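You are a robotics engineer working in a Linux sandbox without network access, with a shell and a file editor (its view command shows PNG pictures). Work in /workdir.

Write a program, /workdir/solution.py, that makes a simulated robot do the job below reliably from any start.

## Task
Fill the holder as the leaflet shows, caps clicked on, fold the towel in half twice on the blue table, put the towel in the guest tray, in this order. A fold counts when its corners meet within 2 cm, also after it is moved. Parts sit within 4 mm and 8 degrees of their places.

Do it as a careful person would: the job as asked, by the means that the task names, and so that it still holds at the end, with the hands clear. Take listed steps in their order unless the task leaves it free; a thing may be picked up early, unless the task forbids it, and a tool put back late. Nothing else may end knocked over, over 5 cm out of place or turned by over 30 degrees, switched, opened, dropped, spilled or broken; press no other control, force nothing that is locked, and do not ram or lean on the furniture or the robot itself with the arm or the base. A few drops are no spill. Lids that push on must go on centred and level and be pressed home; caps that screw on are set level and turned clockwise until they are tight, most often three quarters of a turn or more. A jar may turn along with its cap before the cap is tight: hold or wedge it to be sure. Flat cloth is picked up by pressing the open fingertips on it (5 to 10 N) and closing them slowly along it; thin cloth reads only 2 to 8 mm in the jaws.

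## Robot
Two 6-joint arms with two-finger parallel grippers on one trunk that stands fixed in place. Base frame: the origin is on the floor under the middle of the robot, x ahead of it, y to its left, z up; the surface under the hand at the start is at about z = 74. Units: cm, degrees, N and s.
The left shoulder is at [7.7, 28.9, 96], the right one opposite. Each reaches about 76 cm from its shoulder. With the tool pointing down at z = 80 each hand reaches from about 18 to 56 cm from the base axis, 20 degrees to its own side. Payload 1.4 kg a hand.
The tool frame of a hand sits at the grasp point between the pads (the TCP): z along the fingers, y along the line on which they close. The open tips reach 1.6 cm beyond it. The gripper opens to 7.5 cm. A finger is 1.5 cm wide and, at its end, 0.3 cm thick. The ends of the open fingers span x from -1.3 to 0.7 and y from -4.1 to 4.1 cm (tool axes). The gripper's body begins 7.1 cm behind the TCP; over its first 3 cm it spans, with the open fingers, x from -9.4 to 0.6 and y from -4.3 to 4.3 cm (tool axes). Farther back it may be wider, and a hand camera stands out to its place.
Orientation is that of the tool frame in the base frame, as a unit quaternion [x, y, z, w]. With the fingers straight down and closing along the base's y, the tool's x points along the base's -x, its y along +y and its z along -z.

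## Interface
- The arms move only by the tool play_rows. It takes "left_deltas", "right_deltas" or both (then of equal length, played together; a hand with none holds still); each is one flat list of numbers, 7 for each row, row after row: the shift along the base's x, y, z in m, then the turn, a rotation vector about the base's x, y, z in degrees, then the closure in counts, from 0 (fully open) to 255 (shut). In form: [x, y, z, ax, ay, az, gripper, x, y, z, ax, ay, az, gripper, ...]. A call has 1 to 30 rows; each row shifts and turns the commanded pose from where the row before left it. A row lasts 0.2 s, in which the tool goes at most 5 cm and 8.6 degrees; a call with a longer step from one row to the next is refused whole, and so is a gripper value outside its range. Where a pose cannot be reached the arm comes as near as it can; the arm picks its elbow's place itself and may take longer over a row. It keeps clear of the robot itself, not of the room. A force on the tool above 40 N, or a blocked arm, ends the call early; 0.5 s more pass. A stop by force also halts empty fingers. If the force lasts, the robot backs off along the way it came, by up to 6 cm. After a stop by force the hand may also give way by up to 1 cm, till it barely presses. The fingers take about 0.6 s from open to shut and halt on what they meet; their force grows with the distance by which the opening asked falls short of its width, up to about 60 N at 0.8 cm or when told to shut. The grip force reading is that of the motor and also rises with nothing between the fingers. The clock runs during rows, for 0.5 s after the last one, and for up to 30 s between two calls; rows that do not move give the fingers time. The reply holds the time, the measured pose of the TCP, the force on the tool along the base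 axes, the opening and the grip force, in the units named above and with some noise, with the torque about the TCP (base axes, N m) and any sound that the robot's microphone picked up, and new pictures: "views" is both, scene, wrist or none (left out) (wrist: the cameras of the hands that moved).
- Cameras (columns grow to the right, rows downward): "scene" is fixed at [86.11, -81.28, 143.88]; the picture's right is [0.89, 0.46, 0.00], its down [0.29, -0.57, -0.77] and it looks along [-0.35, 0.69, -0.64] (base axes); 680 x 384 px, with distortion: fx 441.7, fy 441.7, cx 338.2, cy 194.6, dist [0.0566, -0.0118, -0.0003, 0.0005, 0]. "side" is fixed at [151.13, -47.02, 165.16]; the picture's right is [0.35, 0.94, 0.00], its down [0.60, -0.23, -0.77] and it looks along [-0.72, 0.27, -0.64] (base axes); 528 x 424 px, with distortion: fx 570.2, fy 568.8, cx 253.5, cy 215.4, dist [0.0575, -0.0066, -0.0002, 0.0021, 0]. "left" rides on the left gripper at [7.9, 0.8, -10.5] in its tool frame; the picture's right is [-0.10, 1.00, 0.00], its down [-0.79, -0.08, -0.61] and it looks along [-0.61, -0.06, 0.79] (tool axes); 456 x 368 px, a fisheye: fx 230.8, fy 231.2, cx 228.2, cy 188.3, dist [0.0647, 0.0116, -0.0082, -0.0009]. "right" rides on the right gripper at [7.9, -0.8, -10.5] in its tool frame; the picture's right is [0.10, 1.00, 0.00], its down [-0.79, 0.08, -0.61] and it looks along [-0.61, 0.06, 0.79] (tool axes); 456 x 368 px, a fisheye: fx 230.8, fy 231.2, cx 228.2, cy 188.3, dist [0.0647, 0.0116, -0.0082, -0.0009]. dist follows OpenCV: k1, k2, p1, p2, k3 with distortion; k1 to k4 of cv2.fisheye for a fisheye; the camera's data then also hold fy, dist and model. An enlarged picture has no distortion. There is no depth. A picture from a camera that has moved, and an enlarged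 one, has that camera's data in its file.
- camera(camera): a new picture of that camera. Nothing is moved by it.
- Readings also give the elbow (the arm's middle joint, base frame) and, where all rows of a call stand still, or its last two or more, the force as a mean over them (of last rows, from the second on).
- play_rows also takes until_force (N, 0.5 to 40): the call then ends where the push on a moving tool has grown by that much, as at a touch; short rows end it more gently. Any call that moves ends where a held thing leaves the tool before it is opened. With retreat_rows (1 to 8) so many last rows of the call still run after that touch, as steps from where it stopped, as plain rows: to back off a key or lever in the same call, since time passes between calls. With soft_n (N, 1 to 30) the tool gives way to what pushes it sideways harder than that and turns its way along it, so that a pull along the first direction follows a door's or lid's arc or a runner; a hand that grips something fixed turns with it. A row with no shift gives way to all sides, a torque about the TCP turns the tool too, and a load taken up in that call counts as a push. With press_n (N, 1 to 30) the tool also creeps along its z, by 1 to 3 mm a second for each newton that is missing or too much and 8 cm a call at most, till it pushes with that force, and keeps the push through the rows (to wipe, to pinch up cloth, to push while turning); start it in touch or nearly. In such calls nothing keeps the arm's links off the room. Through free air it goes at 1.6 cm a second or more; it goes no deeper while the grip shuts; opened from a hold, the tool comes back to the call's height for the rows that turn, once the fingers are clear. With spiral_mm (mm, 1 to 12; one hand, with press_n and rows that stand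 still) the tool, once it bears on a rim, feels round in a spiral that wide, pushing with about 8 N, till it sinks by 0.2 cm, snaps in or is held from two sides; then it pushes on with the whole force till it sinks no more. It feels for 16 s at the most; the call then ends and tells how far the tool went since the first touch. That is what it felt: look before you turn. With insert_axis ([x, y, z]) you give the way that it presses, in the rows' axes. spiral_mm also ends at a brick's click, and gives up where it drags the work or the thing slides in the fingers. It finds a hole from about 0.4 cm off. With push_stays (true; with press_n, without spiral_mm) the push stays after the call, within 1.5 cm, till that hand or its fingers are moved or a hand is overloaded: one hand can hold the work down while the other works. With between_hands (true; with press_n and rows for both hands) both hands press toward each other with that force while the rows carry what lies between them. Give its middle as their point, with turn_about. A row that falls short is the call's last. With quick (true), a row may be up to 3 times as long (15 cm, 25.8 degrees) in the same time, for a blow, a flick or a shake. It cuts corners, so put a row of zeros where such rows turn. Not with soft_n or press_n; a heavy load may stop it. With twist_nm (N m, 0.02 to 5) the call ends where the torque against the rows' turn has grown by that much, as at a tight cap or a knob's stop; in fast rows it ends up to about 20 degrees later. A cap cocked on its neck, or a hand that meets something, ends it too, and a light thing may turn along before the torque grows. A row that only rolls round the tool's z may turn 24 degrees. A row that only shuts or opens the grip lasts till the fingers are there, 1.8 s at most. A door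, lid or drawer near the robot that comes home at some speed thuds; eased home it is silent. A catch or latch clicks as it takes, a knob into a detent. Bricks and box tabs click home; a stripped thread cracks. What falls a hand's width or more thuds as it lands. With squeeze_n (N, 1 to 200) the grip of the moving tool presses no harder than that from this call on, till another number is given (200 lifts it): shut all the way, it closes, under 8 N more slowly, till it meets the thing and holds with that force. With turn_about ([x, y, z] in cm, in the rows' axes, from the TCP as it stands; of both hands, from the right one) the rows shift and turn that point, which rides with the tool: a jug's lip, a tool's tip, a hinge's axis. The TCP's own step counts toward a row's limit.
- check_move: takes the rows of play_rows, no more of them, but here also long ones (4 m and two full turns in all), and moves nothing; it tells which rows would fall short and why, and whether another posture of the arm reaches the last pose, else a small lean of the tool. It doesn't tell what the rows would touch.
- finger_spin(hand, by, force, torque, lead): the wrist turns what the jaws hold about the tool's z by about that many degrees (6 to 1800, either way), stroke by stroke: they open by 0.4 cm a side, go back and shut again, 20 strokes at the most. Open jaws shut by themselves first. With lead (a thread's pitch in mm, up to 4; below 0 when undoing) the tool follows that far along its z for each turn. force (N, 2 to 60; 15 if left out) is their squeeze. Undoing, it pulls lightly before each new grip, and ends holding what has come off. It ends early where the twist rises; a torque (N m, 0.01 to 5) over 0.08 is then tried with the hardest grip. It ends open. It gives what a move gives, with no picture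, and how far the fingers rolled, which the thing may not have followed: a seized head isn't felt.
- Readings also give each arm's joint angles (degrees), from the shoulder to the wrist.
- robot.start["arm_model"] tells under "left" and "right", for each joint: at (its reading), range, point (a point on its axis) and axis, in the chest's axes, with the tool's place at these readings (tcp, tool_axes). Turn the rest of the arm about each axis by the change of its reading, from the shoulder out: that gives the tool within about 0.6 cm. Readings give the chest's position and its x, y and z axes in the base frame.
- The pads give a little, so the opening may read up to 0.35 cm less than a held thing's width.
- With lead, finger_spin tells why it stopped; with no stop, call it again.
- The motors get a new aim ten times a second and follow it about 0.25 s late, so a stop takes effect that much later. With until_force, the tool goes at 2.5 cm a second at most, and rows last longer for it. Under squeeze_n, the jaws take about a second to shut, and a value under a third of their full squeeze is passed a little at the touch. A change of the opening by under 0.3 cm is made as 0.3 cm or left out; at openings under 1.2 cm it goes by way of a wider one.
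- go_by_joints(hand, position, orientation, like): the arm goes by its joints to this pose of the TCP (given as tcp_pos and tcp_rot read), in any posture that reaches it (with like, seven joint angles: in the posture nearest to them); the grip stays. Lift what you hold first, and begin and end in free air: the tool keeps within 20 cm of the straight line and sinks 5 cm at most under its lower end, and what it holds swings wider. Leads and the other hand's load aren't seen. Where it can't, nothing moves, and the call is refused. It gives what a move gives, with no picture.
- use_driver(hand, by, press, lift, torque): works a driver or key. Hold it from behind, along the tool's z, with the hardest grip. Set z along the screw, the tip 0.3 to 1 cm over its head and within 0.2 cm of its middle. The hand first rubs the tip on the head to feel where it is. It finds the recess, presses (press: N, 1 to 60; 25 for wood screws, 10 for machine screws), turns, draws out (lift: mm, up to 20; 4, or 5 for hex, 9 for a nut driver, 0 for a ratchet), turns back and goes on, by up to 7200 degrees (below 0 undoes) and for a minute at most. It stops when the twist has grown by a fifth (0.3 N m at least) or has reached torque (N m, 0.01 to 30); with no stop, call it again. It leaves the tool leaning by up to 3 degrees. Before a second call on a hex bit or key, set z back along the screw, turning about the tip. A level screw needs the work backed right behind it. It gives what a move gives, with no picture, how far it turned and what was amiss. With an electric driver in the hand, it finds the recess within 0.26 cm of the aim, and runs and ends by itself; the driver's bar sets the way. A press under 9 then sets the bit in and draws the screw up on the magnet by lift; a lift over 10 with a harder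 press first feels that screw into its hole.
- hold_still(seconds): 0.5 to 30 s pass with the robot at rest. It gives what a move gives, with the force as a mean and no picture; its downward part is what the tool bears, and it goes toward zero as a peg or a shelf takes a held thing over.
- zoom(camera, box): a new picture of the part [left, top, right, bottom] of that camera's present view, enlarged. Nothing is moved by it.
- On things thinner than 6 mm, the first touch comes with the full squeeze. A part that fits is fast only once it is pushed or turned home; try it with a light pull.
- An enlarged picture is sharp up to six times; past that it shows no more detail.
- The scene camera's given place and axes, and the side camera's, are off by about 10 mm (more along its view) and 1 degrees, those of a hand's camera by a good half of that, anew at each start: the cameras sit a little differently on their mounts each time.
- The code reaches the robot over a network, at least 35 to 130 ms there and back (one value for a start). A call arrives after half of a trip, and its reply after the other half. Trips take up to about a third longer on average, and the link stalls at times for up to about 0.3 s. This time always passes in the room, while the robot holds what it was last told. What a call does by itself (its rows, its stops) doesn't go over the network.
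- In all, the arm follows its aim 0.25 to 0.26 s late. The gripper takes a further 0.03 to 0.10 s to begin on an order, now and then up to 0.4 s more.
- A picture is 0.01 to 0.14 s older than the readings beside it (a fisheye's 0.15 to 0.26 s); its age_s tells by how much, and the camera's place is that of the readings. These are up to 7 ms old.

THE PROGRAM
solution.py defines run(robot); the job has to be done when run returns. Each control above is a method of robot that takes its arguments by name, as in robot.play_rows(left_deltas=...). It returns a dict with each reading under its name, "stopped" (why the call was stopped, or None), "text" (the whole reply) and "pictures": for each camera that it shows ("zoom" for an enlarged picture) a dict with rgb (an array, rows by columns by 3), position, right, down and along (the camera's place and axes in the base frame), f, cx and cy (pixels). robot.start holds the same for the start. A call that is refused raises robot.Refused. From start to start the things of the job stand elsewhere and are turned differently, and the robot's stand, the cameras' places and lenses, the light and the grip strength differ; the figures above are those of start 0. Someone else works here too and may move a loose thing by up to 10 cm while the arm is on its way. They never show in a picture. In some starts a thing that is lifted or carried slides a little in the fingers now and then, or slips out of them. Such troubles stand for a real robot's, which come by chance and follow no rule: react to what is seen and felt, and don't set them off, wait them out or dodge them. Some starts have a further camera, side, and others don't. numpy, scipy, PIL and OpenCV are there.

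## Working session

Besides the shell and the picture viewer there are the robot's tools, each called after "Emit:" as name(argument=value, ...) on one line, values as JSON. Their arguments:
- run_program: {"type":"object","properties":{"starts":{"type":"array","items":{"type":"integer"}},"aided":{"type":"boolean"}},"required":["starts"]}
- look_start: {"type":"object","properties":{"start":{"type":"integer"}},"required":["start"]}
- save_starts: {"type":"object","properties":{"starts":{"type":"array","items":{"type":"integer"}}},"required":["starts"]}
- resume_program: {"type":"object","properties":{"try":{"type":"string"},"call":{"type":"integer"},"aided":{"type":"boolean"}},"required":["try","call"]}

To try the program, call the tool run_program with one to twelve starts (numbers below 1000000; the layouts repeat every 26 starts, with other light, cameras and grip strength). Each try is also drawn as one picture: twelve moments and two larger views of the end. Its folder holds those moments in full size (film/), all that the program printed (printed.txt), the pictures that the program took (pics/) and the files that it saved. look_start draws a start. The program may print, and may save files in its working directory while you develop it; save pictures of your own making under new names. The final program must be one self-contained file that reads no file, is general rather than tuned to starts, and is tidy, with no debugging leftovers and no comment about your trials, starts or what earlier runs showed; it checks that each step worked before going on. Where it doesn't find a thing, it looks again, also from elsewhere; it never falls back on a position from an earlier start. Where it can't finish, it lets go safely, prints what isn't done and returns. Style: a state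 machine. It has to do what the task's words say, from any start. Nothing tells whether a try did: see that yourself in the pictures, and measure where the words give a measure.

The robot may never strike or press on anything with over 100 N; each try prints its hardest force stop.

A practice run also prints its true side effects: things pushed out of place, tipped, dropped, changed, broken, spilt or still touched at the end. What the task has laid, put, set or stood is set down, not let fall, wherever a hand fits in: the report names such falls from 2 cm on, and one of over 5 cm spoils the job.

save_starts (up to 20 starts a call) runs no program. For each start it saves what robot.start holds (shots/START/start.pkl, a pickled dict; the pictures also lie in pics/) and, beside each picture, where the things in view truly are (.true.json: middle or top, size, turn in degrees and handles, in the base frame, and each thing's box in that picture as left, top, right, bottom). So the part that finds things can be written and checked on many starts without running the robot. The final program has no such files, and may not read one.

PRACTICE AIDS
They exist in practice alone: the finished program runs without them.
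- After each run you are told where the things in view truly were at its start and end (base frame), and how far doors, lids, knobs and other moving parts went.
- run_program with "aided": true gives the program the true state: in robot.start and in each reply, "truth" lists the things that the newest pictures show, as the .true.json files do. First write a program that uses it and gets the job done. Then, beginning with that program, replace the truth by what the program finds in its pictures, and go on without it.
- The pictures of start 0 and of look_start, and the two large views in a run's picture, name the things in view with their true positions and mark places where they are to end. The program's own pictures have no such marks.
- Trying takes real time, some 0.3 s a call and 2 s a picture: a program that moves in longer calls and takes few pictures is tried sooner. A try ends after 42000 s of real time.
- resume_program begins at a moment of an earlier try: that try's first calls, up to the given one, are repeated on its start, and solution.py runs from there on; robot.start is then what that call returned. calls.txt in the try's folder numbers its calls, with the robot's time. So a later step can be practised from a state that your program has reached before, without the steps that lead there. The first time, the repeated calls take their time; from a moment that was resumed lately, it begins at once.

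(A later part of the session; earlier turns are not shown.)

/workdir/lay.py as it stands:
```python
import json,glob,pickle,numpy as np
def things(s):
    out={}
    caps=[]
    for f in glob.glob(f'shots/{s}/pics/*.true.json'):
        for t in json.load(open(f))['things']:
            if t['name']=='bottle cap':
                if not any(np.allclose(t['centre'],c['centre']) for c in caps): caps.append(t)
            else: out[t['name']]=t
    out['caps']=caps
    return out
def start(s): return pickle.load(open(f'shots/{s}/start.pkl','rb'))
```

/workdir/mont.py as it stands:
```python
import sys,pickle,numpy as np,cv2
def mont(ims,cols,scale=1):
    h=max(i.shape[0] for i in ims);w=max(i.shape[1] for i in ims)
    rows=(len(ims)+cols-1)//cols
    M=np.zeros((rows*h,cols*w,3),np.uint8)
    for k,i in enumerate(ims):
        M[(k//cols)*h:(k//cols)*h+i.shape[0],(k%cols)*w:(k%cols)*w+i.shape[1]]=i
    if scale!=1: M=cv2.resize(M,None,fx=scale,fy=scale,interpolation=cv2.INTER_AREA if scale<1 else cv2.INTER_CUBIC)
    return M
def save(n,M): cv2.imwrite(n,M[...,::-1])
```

```bash
cd /workdir; python3 -c "
from lay import *
L=np.array([6,30]);R=np.array([6,-30])
names=['mini shampoo bottle','mini hair oil bottle','mini body wash bottle','mini lotion bottle','talc shaker']
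alln=set()
for s in range(16,26):
    T=things(s); d=start(s); alln|=set(T)
    tb=T['blue table'];a=np.radians(tb['yaw']);u=np.array([np.cos(a),np.sin(a)]); v=np.array([-u[1],u[0]])
    hc=np.array(tb['top'][:2])-1.5*v
    holes=[hc+u*5.6*k for k in range(-2,3)]
    f=lambda p:'%2.0f/%2.0f'%(np.linalg.norm(np.array(p[:2])-L),np.linalg.norm(np.array(p[:2])-R))
    print(s,tb['yaw'],hc.round(1),'holes',*[f(p) for p in holes],'| b',*[f(T[n]['centre']) if n in T else '--' for n in names],'| c',*[f(c['centre']) for c in T['caps']],'| tw',f(T['towel']['centre']),'tray',f(T['tray']['top']), T['leaflet']['centre'][:2] if 'leaflet' in T else '', T['leaflet']['yaw'] if 'leaflet' in T else '')
print(alln)
for s in range(26):
    d=start(s); print(s,np.round(d['left_tcp_pos']),np.round(d['right_tcp_pos']),[ (k,np.round(p['position']).astype(int).tolist(),p['rgb'].shape[:2],int(p['f'])) for k,p in d['pictures'].items() if k in('scene','side')], d['pictures']['left']['f'],d['pictures']['left']['rgb'].shape[:2])
"
```

```text
16 -45.0 [63.2  3.8] holes 53/65 58/65 63/66 68/68 74/70 | b 48/38 27/42 28/47 45/65 45/75 | c 37/75 28/75 38/39 50/58 | tw 69/53 tray 93/71  
17 -45.0 [56.2 10.9] holes 44/65 49/64 54/65 59/66 64/67 | b 40/69 33/51 37/56 27/53 43/36 | c 38/73 36/39 22/48 28/68 | tw 54/46 tray 87/67 [65.1, 33.0] -51.0
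18 -90.0 [47.5  8. ] holes 43/64 45/60 47/56 50/53 53/49 | b 35/74 13/65 27/69 30/78 21/52 | c 52/93 30/65 38/69 25/56 | tw 42/41 tray 66/31  
19 -90.0 [52.5 -7. ] holes 53/58 56/55 59/52 63/50 67/48 | b 33/60 26/63 37/55 49/50 35/36 | c 40/79 48/78 42/48 44/63 | tw 55/34 tray 73/33 [73.7, -8.8] -94.0
20 -90.0 [57.5 -2. ] holes 56/65 58/61 61/59 64/56 67/54 | b 54/89 50/78 55/71 33/48 45/69 | c 34/72 47/59 37/55 41/80 | tw 48/36 tray 89/52  
21 -90.0 [52.5 -7. ] holes 53/58 56/55 59/52 63/50 67/48 | b 61/74 30/52 45/58 39/70 30/71 | c 49/63 60/77 34/58 19/61 | tw 50/32 tray 83/40  
22 -90.0 [47.5 -2. ] holes 46/57 49/53 52/50 56/47 60/45 | b 37/67 38/76 30/50 29/70 34/57 | c 19/54 17/68 25/41 34/34 | tw 49/34 tray 71/38 [64.8, 5.8] -93.0
23 -90.0 [57.5  8. ] holes 53/71 54/67 56/64 58/61 61/58 | b 27/68 34/74 50/77 29/50 47/89 | c 28/79 57/93 34/62 42/73 | tw 40/45 tray 79/49  
24 -90.0 [47.5 -2. ] holes 46/57 49/53 52/50 56/47 60/45 | b 30/65 49/79 42/78 23/50 36/58 | c 23/65 34/75 40/50 29/58 | tw 40/42 tray 71/30 [70.6, -12.7] -86.0
25 -90.0 [52.5 -7. ] holes 53/58 56/55 59/52 63/50 67/48 | b 32/58 42/70 21/59 27/51 50/70 | c 39/50 46/61 59/84 32/52 | tw 53/37 tray 79/38  
{'mini hair oil bottle', 'blue table', 'leaflet', 'mini shampoo bottle', 'mini lotion bottle', 'bottle holder', 'caps', 'mini body wash bottle', 'guest tray', 'talc shaker', 'tray', 'towel'}
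0 [32. 10. 96.] [ 35. -18.  96.] [('scene', [86, -81, 144], (384, 680), 441), ('side', [151, -47, 165], (424, 528), 570)] 230.8 (368, 456)
1 [33. 21. 96.] [ 26.  -8. 102.] [('scene', [20, -74, 142], (384, 680), 410), ('side', [-5, 94, 157], (424, 528), 579)] 230.8 (368, 456)
2 [19. 63. 96.] [27.  1. 96.] [('scene', [27, 74, 166], (384, 680), 418), ('side', [78, 89, 194], (424, 528), 579)] 230.8 (368, 456)
3 [26. 46. 99.] [ 30. -14. 100.] [('scene', [9, 37, 172], (384, 680), 333), ('side', [74, 49, 172], (424, 528), 423)] 230.8 (368, 456)
4 [16. 54. 96.] [27.  0. 96.] [('scene', [71, -32, 154], (384, 680), 385), ('side', [35, 87, 159], (424, 528), 415)] 230.8 (368, 456)
5 [26. 46. 96.] [ 32. -10.  96.] [('scene', [22, 58, 164], (384, 680), 478), ('side', [81, 77, 190], (424, 528), 579)] 230.8 (368, 456)
6 [27. 44. 96.] [ 29. -16. 102.] [('scene', [63, 51, 173], (384, 680), 369), ('side', [-9, 38, 173], (424, 528), 545)] 230.8 (368, 456)
7 [31. 35. 96.] [27. -0. 96.] [('scene', [68, -55, 155], (384, 680), 422), ('side', [116, 1, 155], (424, 528), 381)] 230.8 (368, 456)
8 [ 25.  47. 100.] [ 30. -14.  96.] [('scene', [64, 69, 153], (384, 680), 472), ('side', [87, 121, 202], (424, 528), 579)] 230.8 (368, 456)
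9 [22. 51. 96.] [27. -5. 96.] [('scene', [24, 58, 167], (384, 680), 395), ('side', [89, 45, 167], (424, 528), 441)] 230.8 (368, 456)
10 [37. 20. 96.] [ 32. -10.  96.] [('scene', [67, 75, 143], (384, 680), 412), ('side', [1, -88, 143], (424, 528), 443)] 230.8 (368, 456)
11 [31. 25. 96.] [27. -4. 96.] [('scene', [84, -52, 163], (384, 680), 363), ('side', [77, -115, 215], (424, 528), 579)] 230.8 (368, 456)
12 [27. 45. 96.] [ 34. -21.  96.] [('scene', [17, 57, 168], (384, 680), 509), ('side', [73, 76, 145], (424, 528), 565)] 230.8 (368, 456)
13 [24. 49. 96.] [ 31. -12. 100.] [('scene', [34, -91, 138], (384, 680), 382), ('side', [82, 39, 172], (424, 528), 380)] 230.8 (368, 456)
14 [35. 25. 96.] [27. -4. 96.] [('scene', [84, -46, 163], (384, 680), 355), ('side', [139, -53, 222], (424, 528), 579)] 230.8 (368, 456)
15 [31. 24. 96.] [ 27.  -4. 100.] [('scene', [67, -71, 154], (384, 680), 464), ('side', [109, -6, 159], (424, 528), 374)] 230.8 (368, 456)
16 [25. 48. 96.] [ 26.  -7. 100.] [('scene', [64, -87, 143], (384, 680), 447), ('side', [79, -149, 182], (424, 528), 579)] 230.8 (368, 456)
17 [33. 22. 96.] [ 31. -11.  96.] [('scene', [69, -84, 143], (384, 680), 454), ('side', [141, -62, 163], (424, 528), 568)] 230.8 (368, 456)
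18 [18. 53. 96.] [ 40. -30.  96.] [('scene', [-9, -48, 163], (384, 680), 509), ('side', [69, 59, 163], (424, 528), 390)] 230.8 (368, 456)
19 [25. 47. 98.] [32. -9. 96.] [('scene', [78, 61, 150], (384, 680), 416), ('side', [5, 15, 217], (424, 528), 579)] 230.8 (368, 456)
20 [24. 50. 96.] [ 32. -11.  96.] [('scene', [71, 69, 162], (384, 680), 390), ('side', [2, -23, 221], (424, 528), 547)] 230.8 (368, 456)
21 [ 28.  17. 102.] [ 26.  -8. 100.] [('scene', [71, 33, 169], (384, 680), 368), ('side', [17, -19, 185], (424, 528), 387)] 230.8 (368, 456)
22 [33. 21. 96.] [ 31. -11.  96.] [('scene', [3, 107, 159], (384, 680), 509), ('side', [-26, 199, 167], (424, 528), 579)] 230.8 (368, 456)
23 [19. 52. 96.] [27. -2. 96.] [('scene', [29, 90, 145], (384, 680), 406), ('side', [53, -113, 164], (424, 528), 566)] 230.8 (368, 456)
24 [32. 23. 99.] [27. -5. 96.] [('scene', [71, 101, 151], (384, 680), 509), ('side', [-3, 77, 109], (424, 528), 566)] 230.8 (368, 456)
25 [25. 47. 96.] [ 32. -11.  96.] [('scene', [74, 61, 159], (384, 680), 399), ('side', [2, -3, 221], (424, 528), 579)] 230.8 (368, 456)
```

```bash
cd /workdir
cat > solution.py <<'E'
import numpy as np, pickle, time
from scipy.spatial.transform import Rotation as Rot
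def show(r,h):
    print(r['time_s'],r[h+'_tcp_pos'],np.round((Rot.from_quat(r[h+'_tcp_rot'])*Rot.from_quat([0,1,0,0]).inv()).as_rotvec(degrees=True),1),r[h+'_wrist_force'],r[h+'_finger_gap'],r[h+'_finger_force'],r[h+'_joint angles'],r['stopped'],round(time.time()-T0,1))
def run(robot):
    global T0
    T0=time.time()
    show(robot.start,'left')
    def P(rows,**k):
        r=robot.play_rows(left_deltas=[float(x) for row in rows for x in row],**k); show(r,'left'); return r
    r=P([[0,0,0,0,0,0,0]]*2)
    print(r['text']); print(r.keys())
    P([[0,0,0.02,0,0,0,0]]*5)
    P([[0,0,0,0,0,0,0]]*2)
    P([[0,0,0,0,0,0,0]]*2)
    P([[0.02,0,0,0,0,0,0]]*5)
    P([[0.002,0,0,0,0,0,0]])
    P([[0.002,0,0,0,0,0,0]])
    P([[-0.002,0,0,0,0,0,0]])
    P([[-0.002,0,0,0,0,0,0]])
    P([[-0.002,0,0,0,0,0,0]])
    P([[0,0.002,0,0,0,0,0]])
    P([[0,0.002,0,0,0,0,0]])
    P([[0,-0.002,0,0,0,0,0]])
    P([[0,-0.002,0,0,0,0,0]])
    P([[0,0,-0.002,0,0,0,0]])
    P([[0,0,-0.002,0,0,0,0]])
    P([[0,0,-0.002,0,0,0,0]])
    P([[0,0,-0.002,0,0,0,0]])
    P([[0,0,0.002,0,0,0,0]])
    P([[0,0,0.002,0,0,0,0]])
    P([[0,0,0.002,0,0,0,0]])
    P([[0,0,0.002,0,0,0,0]])
    for g in (64,128,192,230,255):
        P([[0,0,0,0,0,0,g]],views='wrist')
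    r=robot.check_move(left_deltas=[0.5,0,0,0,0,0,0]); print(r)
    r=robot.check_move(left_deltas=[-0.2,0.2,-0.25,0,0,0,0]); print(r)
    r=robot.check_move(left_deltas=[0,0,0.1,0,0,0,0]); print(r)
    r=robot.camera(camera='scene'); print(r.keys(), r['text'],time.time()-T0)
    r=robot.zoom(camera='scene',box=[230,0,380,120]); print(time.time()-T0)
    r=robot.zoom(camera='side',box=[130,0,370,150]); print(time.time()-T0)
    r=robot.zoom(camera='right',box=[256,100,456,300]); print(time.time()-T0)
    r=robot.zoom(camera='left',box=[168,130,288,250]); print(time.time()-T0)
    P([[0,0,0,0,0,0,0]],views='wrist')
    r=robot.zoom(camera='left',box=[118,100,338,320]); print(time.time()-T0)
    r=robot.hold_still(seconds=10); print(time.time()-T0)
    import os; print(os.getcwd(), os.listdir('.'), os.cpu_count())
E
```

```text
(no output)
```

Emit:
run_program(starts=[0])

```text
start 0: the program ran to its end; ended at 36 s after 38 calls; force stops 0; side effects: none; picture: runs/004_start0/film.png
truly, at the start (base frame, cm): mini shampoo bottle middle [22.2, 4.5, 77.6], turned -44.0 degrees; mini hair oil bottle middle [37.7, 16.0, 77.6], turned 0.0 degrees; mini body wash bottle middle [39.8, 27.1, 77.6], turned 13.0 degrees; mini lotion bottle middle [32.6, -6.4, 77.6], turned -63.0 degrees; talc shaker middle [45.0, 12.4, 77.3], turned -27.0 degrees; bottle cap middle [21.5, 10.8, 74.8], turned -145.0 degrees; bottle cap middle [32.0, 6.0, 74.8], turned -31.0 degrees; bottle cap middle [32.2, 20.5, 74.8], turned -26.0 degrees; bottle cap middle [46.5, 3.4, 74.8], turned 89.0 degrees; towel middle [53.1, -16.4, 76.1], its own corners [[44.6, -13.7, 74.3], [55.3, -21.4, 74.3], [56.1, -24.1, 77.1], [46.2, -5.3, 74.3]], 24% lying open; blue table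 top [64.3, 4.9, 74.0], turned -45.0 degrees; tray top [75.0, -30.8, 74.5], turned -31.0 degrees; bottle holder middle [63.3, 3.9, 75.2], turned -45.0 degrees
truly, at the end (base frame, cm): mini shampoo bottle middle [22.2, 4.5, 77.6], turned -44.0 degrees; mini hair oil bottle middle [37.7, 16.0, 77.6], turned 0.0 degrees; mini body wash bottle middle [39.8, 27.1, 77.6], turned 13.0 degrees; mini lotion bottle middle [32.6, -6.4, 77.6], turned -63.0 degrees; talc shaker middle [45.0, 12.4, 77.3], turned -27.0 degrees; bottle cap middle [21.5, 10.8, 74.8], turned -145.0 degrees; bottle cap middle [32.0, 6.0, 74.8], turned -31.0 degrees; bottle cap middle [32.2, 20.5, 74.8], turned -26.0 degrees; bottle cap middle [46.5, 3.4, 74.8], turned 89.0 degrees; towel middle [53.1, -16.4, 76.1], its own corners [[44.6, -13.7, 74.3], [55.3, -21.4, 74.3], [56.1, -24.1, 77.1], [46.2, -5.3, 74.3]], 24% lying open; blue table top [64.3, 4.9, 74.0], turned -45.0 degrees; tray top [75.0, -30.8, 74.5], turned -31.0 degrees; bottle holder middle [63.3, 3.9, 75.2], turned -45.0 degrees
5, 0.0] 7.5 0.1 [32.5, 21.7, 0.0, 71.0, 87.0, 89.7, 32.6] None 13.5
18.1 [32.46, 10.26, 101.68] [-0.5 -0.2  0.1] [-1.0, 0.9, -1.1] 7.5 0.1 [32.5, 21.7, 0.0, 70.2, 87.7, 89.7, 32.6] None 13.9
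19.1 [32.48, 10.23, 101.66] [-0.5 -0.3  0.2] [0.6, 0.2, 0.5] 5.61 0.1 [32.5, 21.7, 0.0, 70.2, 87.5, 89.7, 32.7] None 14.9
20.1 [32.49, 10.24, 101.67] [-0.5 -0.3  0.2] [-0.9, -0.7, -0.4] 3.7 0.1 [32.5, 21.7, 0.0, 70.2, 87.6, 89.7, 32.7] None 15.9
21.0 [32.46, 10.22, 101.66] [-0.5 -0.3  0.2] [0.1, -0.3, 0.5] 1.89 0.0 [32.5, 21.7, 0.0, 70.3, 87.5, 89.7, 32.7] None 16.9
22.0 [32.48, 10.24, 101.66] [-0.5 -0.3  0.2] [0.6, 0.0, -0.6] 0.79 0.0 [32.5, 21.7, 0.0, 70.3, 87.6, 89.7, 32.7] None 17.9
23.0 [32.47, 10.24, 101.65] [-0.5 -0.3  0.3] [-0.4, -0.2, 0.7] 0.0 46.4 [32.5, 21.7, 0.0, 70.3, 87.6, 89.7, 32.7] None 19.1
{'stopped': None, 'text': 'left hand would fall short: row 1 (row 1: joint 4 at its end (1 is at the shoulder); short by 48.8 cm and 0.0 degrees; no clear posture reaches the last pose from here)', 'left hand would fall short': 'row 1 (row 1: joint 4 at its end (1 is at the shoulder); short by 48.8 cm and 0.0 degrees; no clear posture reaches the last pose from here)', 'pictures': {}}
{'stopped': None, 'text': "left hand would fall short: row 1 (row 1: the arm would meet the robot's body; short by 13.3 cm and 0.0 degrees; no clear posture reaches the last pose from here)", 'left hand would fall short': "row 1 (row 1: the arm would meet the robot's body; short by 13.3 cm and 0.0 degrees; no clear posture reaches the last pose from here)", 'pictures': {}}
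{'stopped': None, 'text': 'left hand would fall short: row 1 (row 1: joint 4 at its end (1 is at the shoulder); short by 9.9 cm and 0.0 degrees; no clear posture reaches the last pose from here; it does with the tool turned by [0.0, -30.0, 0.0] degrees about the base axes)', 'left hand would fall short': 'row 1 (row 1: joint 4 at its end (1 is at the shoulder); short by 9.9 cm and 0.0 degrees; no clear posture reaches the last pose from here; it does with the tool turned by [0.0, -30.0, 0.0] degrees about the base axes)', 'pictures': {}}
dict_keys(['stopped', 'text', 'taken', 'pictures']) taken 19.841267108917236
20.245058298110962
20.57768940925598
21.03495693206787
21.484973669052124
24.9 [32.46, 10.24, 101.65] [-0.5 -0.3  0.1] [-0.2, -0.5, 0.0] 7.5 0.1 [32.5, 21.7, 0.0, 70.3, 87.6, 89.7, 32.6] None 22.7
23.1157968044281
29.564967155456543
/workdir/runs/004_start0 ['.link', 'solution.py', 'printed.txt', 'pics'] 2
```

```bash
cd /workdir; head -48 runs/004_start0/printed.txt; python3 -c "
from mont import *
import glob
f=sorted(glob.glob('runs/004_start0/pics/*.png'))[4:];print(f)
ims=[cv2.imread(x)[...,::-1] for x in f]
save('v/a.png',mont([ims[i] for i in (0,2,4,6,7,8,9,10,11)],3))
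"
```

```text
0.0 [31.74, 10.11, 96.1] [-0.2  0.3  0. ] [0.4, 0.4, -0.5] 7.5 0.1 [33.3, 19.9, 0.0, 85.6, 74.7, 89.7, 33.3] None 0.0
1.0 [31.75, 10.11, 96.1] [-0.2  0.3  0. ] [0.2, -0.3, 0.3] 7.5 0.1 [33.3, 19.8, 0.0, 85.6, 74.7, 89.7, 33.3] None 0.7
time_s: 1.0
left_tcp_pos: [31.75, 10.11, 96.1]
left_tcp_rot: [0.0, 1.0, -0.002, -0.003]
left_wrist_force: [0.2, -0.3, 0.3]
left_mean force: [0.0, 0.05, 0.02]
left_ft_torque: [0.01, 0.03, -0.04]
left_finger_gap: 7.5
left_finger_force: 0.1
left_joint angles: [33.3, 19.8, 0.0, 85.6, 74.7, 89.7, 33.3]
left_elbow: [15.21, 24.0, 120.8]
right_tcp_pos: [35.42, -17.51, 96.04]
right_tcp_rot: [0.001, 1.0, 0.002, 0.0]
right_wrist_force: [-0.5, -0.5, -0.2]
right_mean force: [0.06, -0.06, 0.05]
right_ft_torque: [-0.04, 0.02, 0.03]
right_finger_gap: 7.5
right_finger_force: 0.1
right_joint angles: [20.2, 19.5, 0.0, 86.2, 74.2, 89.8, 20.3]
right_elbow: [16.1, -26.28, 120.9]
left joints allow a turn about the tool's z of: [160.0, -80.0]
chest position: [-0.0, -0.0, 96.01]
chest axes: [[1.0, 0.0, 0.0], [0.0, 1.0, 0.0], [0.0, 0.0, 1.0]]
dict_keys(['stopped', 'text', 'time_s', 'left_tcp_pos', 'left_tcp_rot', 'left_wrist_force', 'left_mean force', 'left_ft_torque', 'left_finger_gap', 'left_finger_force', 'left_joint angles', 'left_elbow', 'right_tcp_pos', 'right_tcp_rot', 'right_wrist_force', 'right_mean force', 'right_ft_torque', 'right_finger_gap', 'right_finger_force', 'right_joint angles', 'right_elbow', "left joints allow a turn about the tool's z of", 'chest position', 'chest axes', 'pictures'])
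2.1 [31.81, 10.14, 101.68] [-0.2  0.2  0.1] [-2.0, 1.3, -1.5] 7.5 0.0 [33.2, 21.0, 0.0, 71.3, 87.8, 89.7, 33.2] None 1.6
3.1 [31.87, 10.11, 101.78] [-0.3  0.   0. ] [1.2, -0.4, -0.4] 7.5 0.1 [33.2, 20.9, 0.0, 71.1, 87.8, 89.7, 33.2] None 2.3
4.1 [31.87, 10.11, 101.77] [-0.2  0.   0. ] [0.1, -0.1, 0.6] 7.5 0.1 [33.2, 20.9, 0.0, 71.1, 87.8, 89.7, 33.2] None 3.0
4.9 [32.77, 10.09, 101.58] [-0.3 -0.1  0.1] [0.5, -0.6, -0.6] 7.5 0.1 [32.4, 22.8, 0.0, 68.9, 88.0, 89.7, 32.5] None 3.6
5.7 [32.82, 10.06, 101.56] [-0.5 -0.2  0.1] [1.5, -1.2, 0.4] 7.5 0.1 [32.4, 22.7, 0.0, 69.0, 87.9, 89.7, 32.5] None 4.1
6.4 [32.96, 10.08, 101.55] [-0.3 -0.1  0.1] [-0.8, 0.4, -0.7] 7.5 0.1 [32.3, 23.1, 0.0, 68.5, 88.1, 89.7, 32.4] None 4.9
7.2 [32.99, 10.1, 101.5] [-0.3 -0.1  0.2] [0.4, 0.4, 0.5] 7.5 0.1 [32.2, 23.1, 0.0, 68.7, 88.0, 89.7, 32.4] None 5.6
8.0 [32.71, 10.15, 101.45] [-0.3  0.1  0. ] [-0.7, 1.3, -0.3] 7.5 0.0 [32.4, 22.7, 0.0, 69.3, 87.9, 89.7, 32.4] None 6.2
8.8 [32.57, 10.2, 101.54] [-0.3  0.   0.1] [1.0, -1.9, 0.4] 7.5 0.0 [32.4, 22.3, 0.0, 69.8, 87.8, 89.7, 32.5] None 6.8
9.5 [32.47, 10.36, 101.47] [-0.2  0.1  0.2] [1.1, 0.1, 0.4] 7.5 0.0 [32.3, 22.0, 0.0, 70.3, 87.7, 89.7, 32.5] None 7.4
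10.3 [32.44, 10.52, 101.46] [-0.2  0.2  0.1] [-0.2, -0.4, 0.6] 7.5 0.0 [32.1, 21.7, 0.0, 70.8, 87.6, 89.7, 32.3] None 8.0
11.1 [32.41, 10.47, 101.45] [-0.2  0.2  0.1] [0.4, -0.3, -0.1] 7.5 0.0 [32.2, 21.7, 0.0, 70.8, 87.6, 89.7, 32.3] None 8.7
11.8 [32.34, 10.34, 101.46] [-0.2  0.2  0.1] [0.1, 0.3, -0.1] 7.5 0.0 [32.4, 21.7, 0.0, 70.8, 87.6, 89.7, 32.5] None 9.5
12.6 [32.42, 10.32, 101.44] [-0.3  0.   0.1] [0.9, -1.1, 0.3] 7.5 0.0 [32.4, 21.7, 0.0, 70.8, 87.3, 89.7, 32.5] None 10.0
13.4 [32.43, 10.32, 101.23] [-0.3  0.   0.1] [1.0, -0.4, 0.0] 7.5 0.1 [32.4, 21.6, 0.0, 71.4, 86.8, 89.7, 32.5] None 10.6
14.2 [32.45, 10.22, 101.02] [-0.3 -0.1  0.1] [1.2, -0.8, 1.5] 7.5 0.1 [32.5, 21.6, 0.0, 71.9, 86.2, 89.7, 32.6] None 11.1
15.0 [32.45, 10.24, 100.73] [-0.3  0.1  0.1] [0.6, -0.3, -0.5] 7.5 0.0 [32.5, 21.6, 0.0, 72.5, 85.8, 89.7, 32.6] None 11.6
15.8 [32.46, 10.24, 100.82] [-0.3  0.1  0.1] [-0.3, 0.1, -0.3] 7.5 0.0 [32.5, 21.6, 0.0, 72.2, 86.0, 89.7, 32.6] None 12.2
16.6 [32.44, 10.23, 101.05] [-0.3  0.   0.1] [-0.2, -0.5, -0.5] 7.5 0.1 [32.5, 21.7, 0.0, 71.7, 86.5, 89.7, 32.6] None 12.7
17.3 [32.46, 10.24, 101.35] [-0.3 -0.1  0.1] [-0.6, 0.5, 0.0] 7.5 0.1 [32.5, 21.7, 0.0, 71.0, 87.0, 89.7, 32.6] None 13.5
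18.1 [32.46, 10.26, 101.68] [-0.5 -0.2  0.1] [-1.0, 0.9, -1.1] 7.5 0.1 [32.5, 21.7, 0.0, 70.2, 87.7, 89.7, 32.6] None 13.9
19.1 [32.48, 10.23, 101.66] [-0.5 -0.3  0.2] [0.6, 0.2, 0.5] 5.61 0.1 [32.5, 21.7, 0.0, 70.2, 87.5, 89.7, 32.7] None 14.9
20.1 [32.49, 10.24, 101.67] [-0.5 -0.3  0.2] [-0.9, -0.7, -0.4] 3.7 0.1 [32.5, 21.7, 0.0, 70.2, 87.6, 89.7, 32.7] None 15.9
['runs/004_start0/pics/026_left.png', 'runs/004_start0/pics/027_left.png', 'runs/004_start0/pics/028_left.png', 'runs/004_start0/pics/029_left.png', 'runs/004_start0/pics/031_left.png', 'runs/004_start0/pics/035_scene.png', 'runs/004_start0/pics/036_zoom.png', 'runs/004_start0/pics/037_zoom.png', 'runs/004_start0/pics/038_zoom.png', 'runs/004_start0/pics/039_zoom.png', 'runs/004_start0/pics/040_left.png', 'runs/004_start0/pics/041_zoom.png']
```

View /workdir/v/a.png

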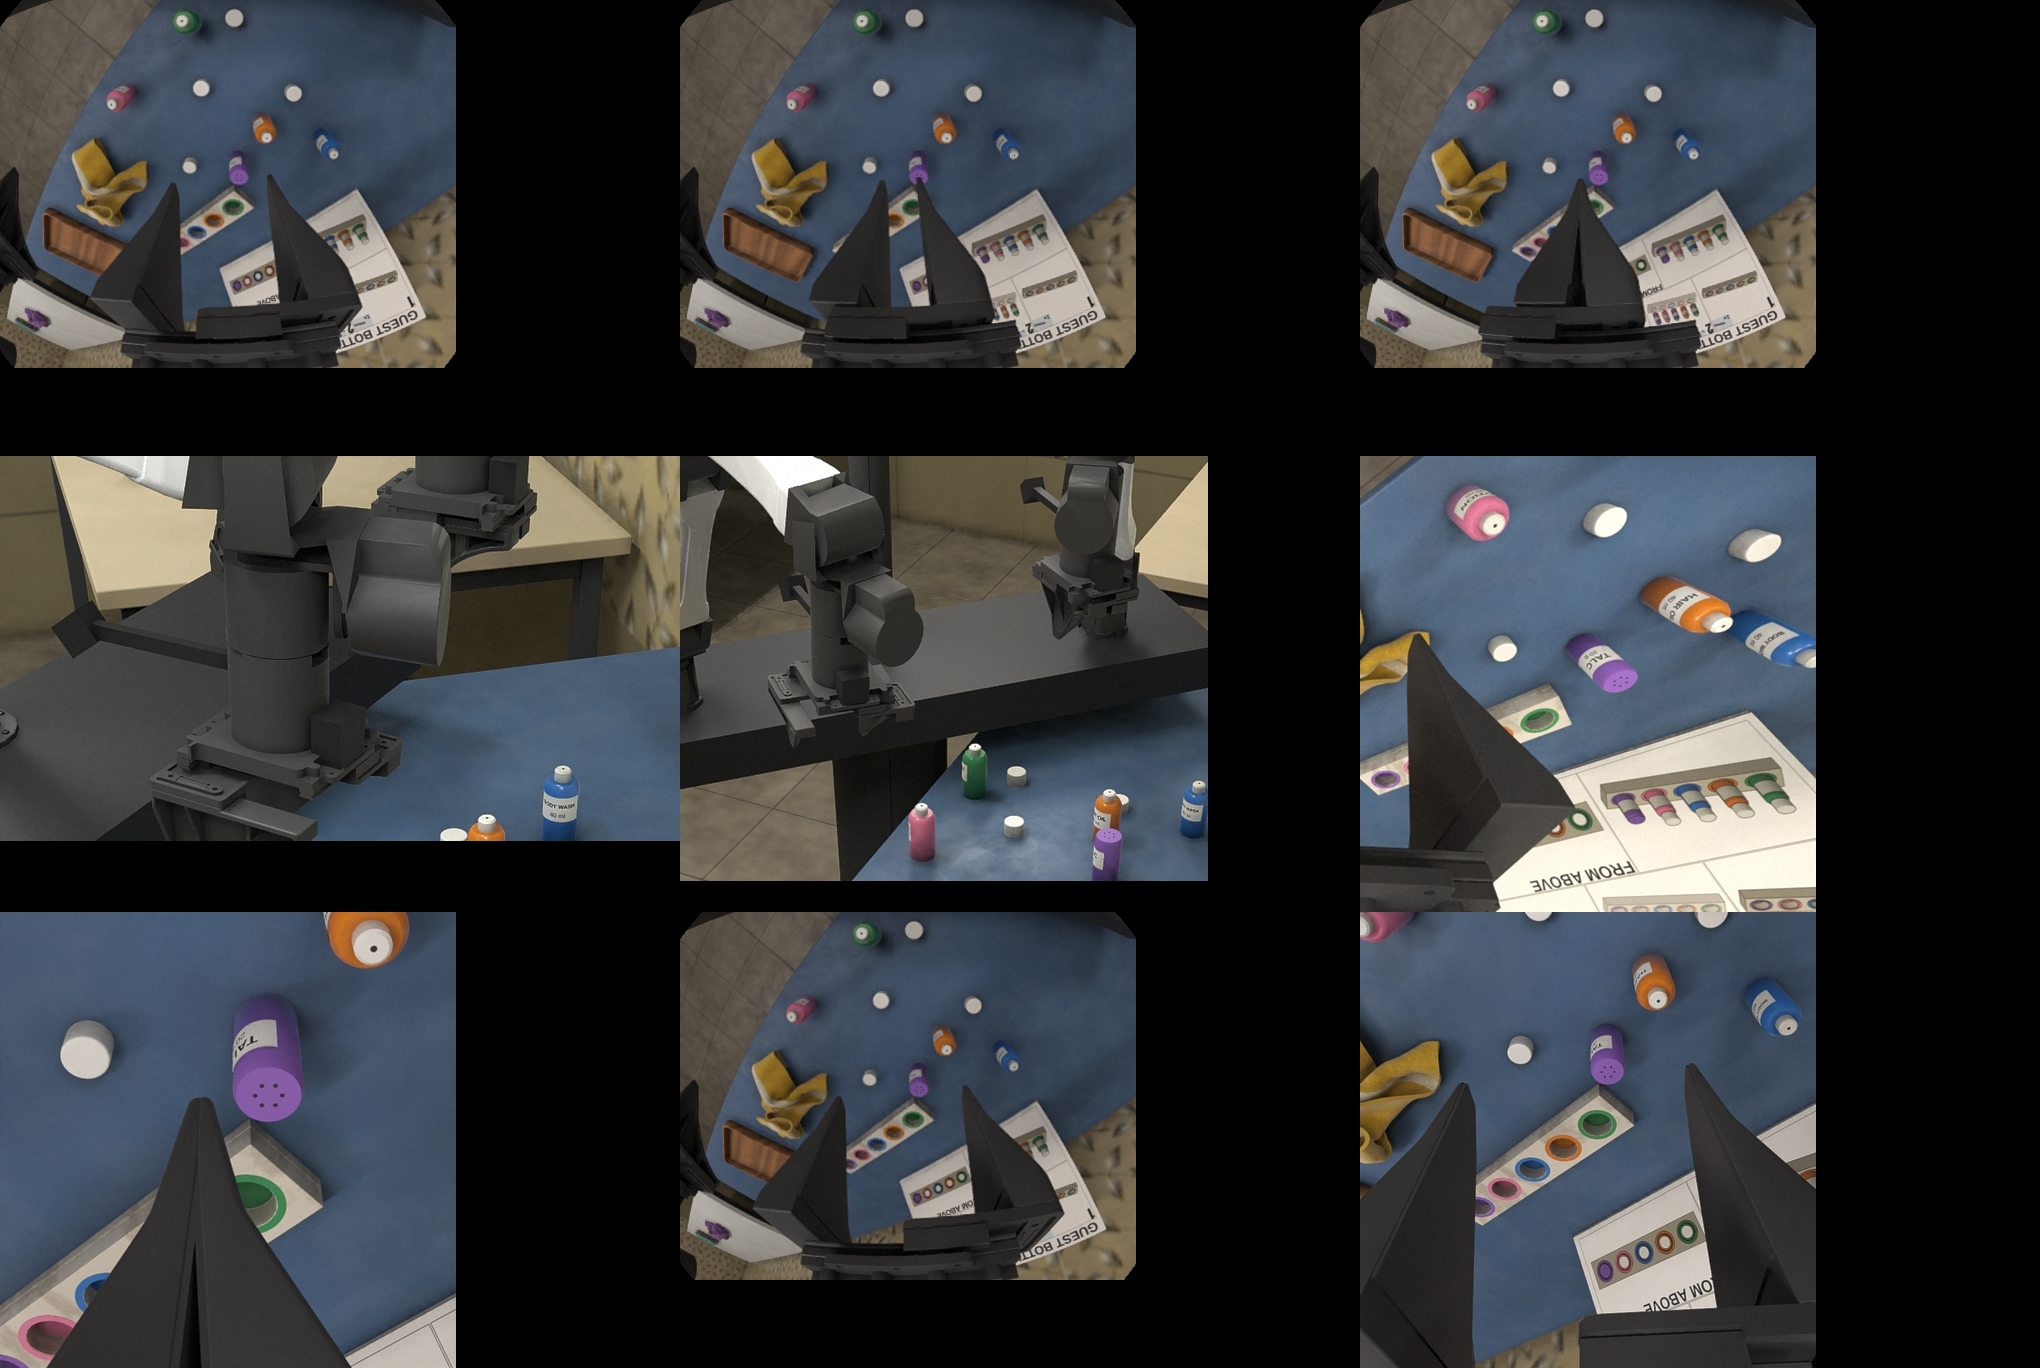

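```bash
cd /workdir; python3 -c "
from lay import *
np.set_printoptions(precision=3,suppress=True,linewidth=150)
from scipy.spatial.transform import Rotation as Rot
# bring each model to the zero configuration to see how much it varies
for s in (0,1,5,18):
  for h in ('left','right'):
    m=start(s)['arm_model'][h]
    P=np.array(m['point']);A=np.array(m['axis']);at=np.array(m['at']);t=np.array(m['tcp']);T=np.array(m['tool_axes'])
    tgt=np.array([0,0,0,90,90,90,0.])
    for j in range(7):
        if j==2: continue
        R=Rot.from_rotvec(A[j]/np.linalg.norm(A[j])*np.radians(tgt[j]-at[j])).as_matrix()
        P[j+1:]=(P[j+1:]-P[j])@R.T+P[j];A[j+1:]=A[j+1:]@R.T;t=(t-P[j])@R.T+P[j];T=T@R.T
    print(s,h,m['range']);print(np.c_[P,A][[0,1,3,4,5,6]]);print(t,T.ravel())
" | head -70
```

```text
0 left [[-148.0, 173.0], [-88.0, 118.0], [0.0, 0.0], [2.0, 175.0], [-88.0, 88.0], [2.0, 178.0], [-118.0, 118.0]]
[[ 6.    30.    -4.09   0.     0.    -1.   ]
 [ 8.    29.997  0.     0.     1.     0.   ]
 [ 7.997 29.996 26.398  0.     1.     0.   ]
 [32.502 29.997 32.398  0.     1.     0.   ]
 [36.452 29.997 24.995  1.    -0.    -0.   ]
 [32.498 29.999 21.468  0.    -0.     1.   ]]
[28.095 30.002  8.368] [-1. -0.  0. -0.  1.  0. -0.  0. -1.]
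0 right [[-148.0, 173.0], [-88.0, 118.0], [0.0, 0.0], [2.0, 175.0], [-88.0, 88.0], [2.0, 178.0], [-118.0, 118.0]]
[[  6.    -30.     -4.09    0.      0.      1.   ]
 [  8.003 -30.001  -0.     -0.      1.      0.   ]
 [  8.001 -29.994  26.397  -0.      1.      0.   ]
 [ 32.5   -29.99   32.394  -0.      1.      0.   ]
 [ 36.454 -30.     24.996  -1.     -0.     -0.   ]
 [ 32.499 -30.     21.464  -0.     -0.     -1.   ]]
[ 28.1   -30.      8.367] [-1. -0.  0. -0.  1. -0. -0. -0. -1.]
1 left [[-148.0, 173.0], [-88.0, 118.0], [0.0, 0.0], [2.0, 175.0], [-88.0, 88.0], [2.0, 178.0], [-118.0, 118.0]]
[[ 6.    30.    -4.09   0.     0.    -1.   ]
 [ 7.997 29.997  0.    -0.     1.     0.   ]
 [ 7.994 30.002 26.401 -0.     1.     0.   ]
 [32.495 30.003 32.402 -0.     1.     0.   ]
 [36.45  30.006 25.005  1.     0.     0.   ]
 [32.498 30.004 21.472 -0.    -0.     1.   ]]
[28.101 30.004  8.37 ] [-1. -0. -0. -0.  1.  0.  0.  0. -1.]
1 right [[-148.0, 173.0], [-88.0, 118.0], [0.0, 0.0], [2.0, 175.0], [-88.0, 88.0], [2.0, 178.0], [-118.0, 118.0]]
[[  6.    -30.     -4.09    0.      0.      1.   ]
 [  8.005 -29.999   0.     -0.      1.      0.   ]
 [  7.997 -30.     26.4    -0.      1.      0.   ]
 [ 32.502 -29.996  32.402  -0.      1.      0.   ]
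 [ 36.447 -30.     24.997  -1.     -0.      0.   ]
 [ 32.501 -30.001  21.472  -0.      0.     -1.   ]]
[ 28.1   -30.003   8.368] [-1.  0.  0.  0.  1.  0. -0.  0. -1.]
5 left [[-148.0, 173.0], [-88.0, 118.0], [0.0, 0.0], [2.0, 175.0], [-88.0, 88.0], [2.0, 178.0], [-118.0, 118.0]]
[[ 6.    30.    -4.09   0.     0.    -1.   ]
 [ 8.003 29.997  0.     0.     1.     0.   ]
 [ 8.001 29.995 26.402  0.     1.     0.   ]
 [32.498 29.994 32.396  0.     1.    -0.   ]
 [36.45  29.993 24.992  1.    -0.    -0.   ]
 [32.5   30.004 21.465  0.    -0.     1.   ]]
[28.106 29.997  8.369] [-1.  0.  0.  0.  1.  0. -0.  0. -1.]
5 right [[-148.0, 173.0], [-88.0, 118.0], [0.0, 0.0], [2.0, 175.0], [-88.0, 88.0], [2.0, 178.0], [-118.0, 118.0]]
[[  6.    -30.     -4.09    0.      0.      1.   ]
 [  8.    -29.999   0.     -0.      1.      0.   ]
 [  8.002 -29.996  26.401  -0.      1.     -0.   ]
 [ 32.506 -30.001  32.399  -0.      1.     -0.   ]
 [ 36.453 -30.004  24.995  -1.     -0.      0.   ]
 [ 32.504 -29.998  21.469  -0.      0.     -1.   ]]
[ 28.101 -30.004   8.373] [-1.  0.  0.  0.  1.  0. -0.  0. -1.]
18 left [[-148.0, 173.0], [-88.0, 118.0], [0.0, 0.0], [2.0, 175.0], [-88.0, 88.0], [2.0, 178.0], [-118.0, 118.0]]
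[[ 6.    30.    -4.09   0.     0.    -1.   ]
 [ 8.    29.998 -0.    -0.     1.     0.   ]
 [ 8.002 30.    26.396 -0.     1.     0.   ]
 [32.501 29.995 32.399 -0.     1.     0.   ]
 [36.455 30.002 24.996  1.     0.    -0.   ]
 [32.501 30.001 21.468  0.    -0.     1.   ]]
[28.099 30.005  8.371] [-1. -0.  0. -0.  1.  0. -0.  0. -1.]
18 right [[-148.0, 173.0], [-88.0, 118.0], [0.0, 0.0], [2.0, 175.0], [-88.0, 88.0], [2.0, 178.0], [-118.0, 118.0]]
[[  6.    -30.     -4.09    0.      0.      1.   ]
 [  8.    -30.002   0.     -0.      1.      0.   ]
 [  8.002 -29.999  26.401  -0.      1.     -0.   ]
 [ 32.499 -29.998  32.396  -0.      1.     -0.   ]
 [ 36.45  -30.002  24.991  -1.     -0.      0.   ]
 [ 32.504 -30.     21.466  -0.     -0.     -1.   ]]
[ 28.102 -30.001   8.369] [-1. -0.  0. -0.  1. -0. -0. -0. -1.]
```

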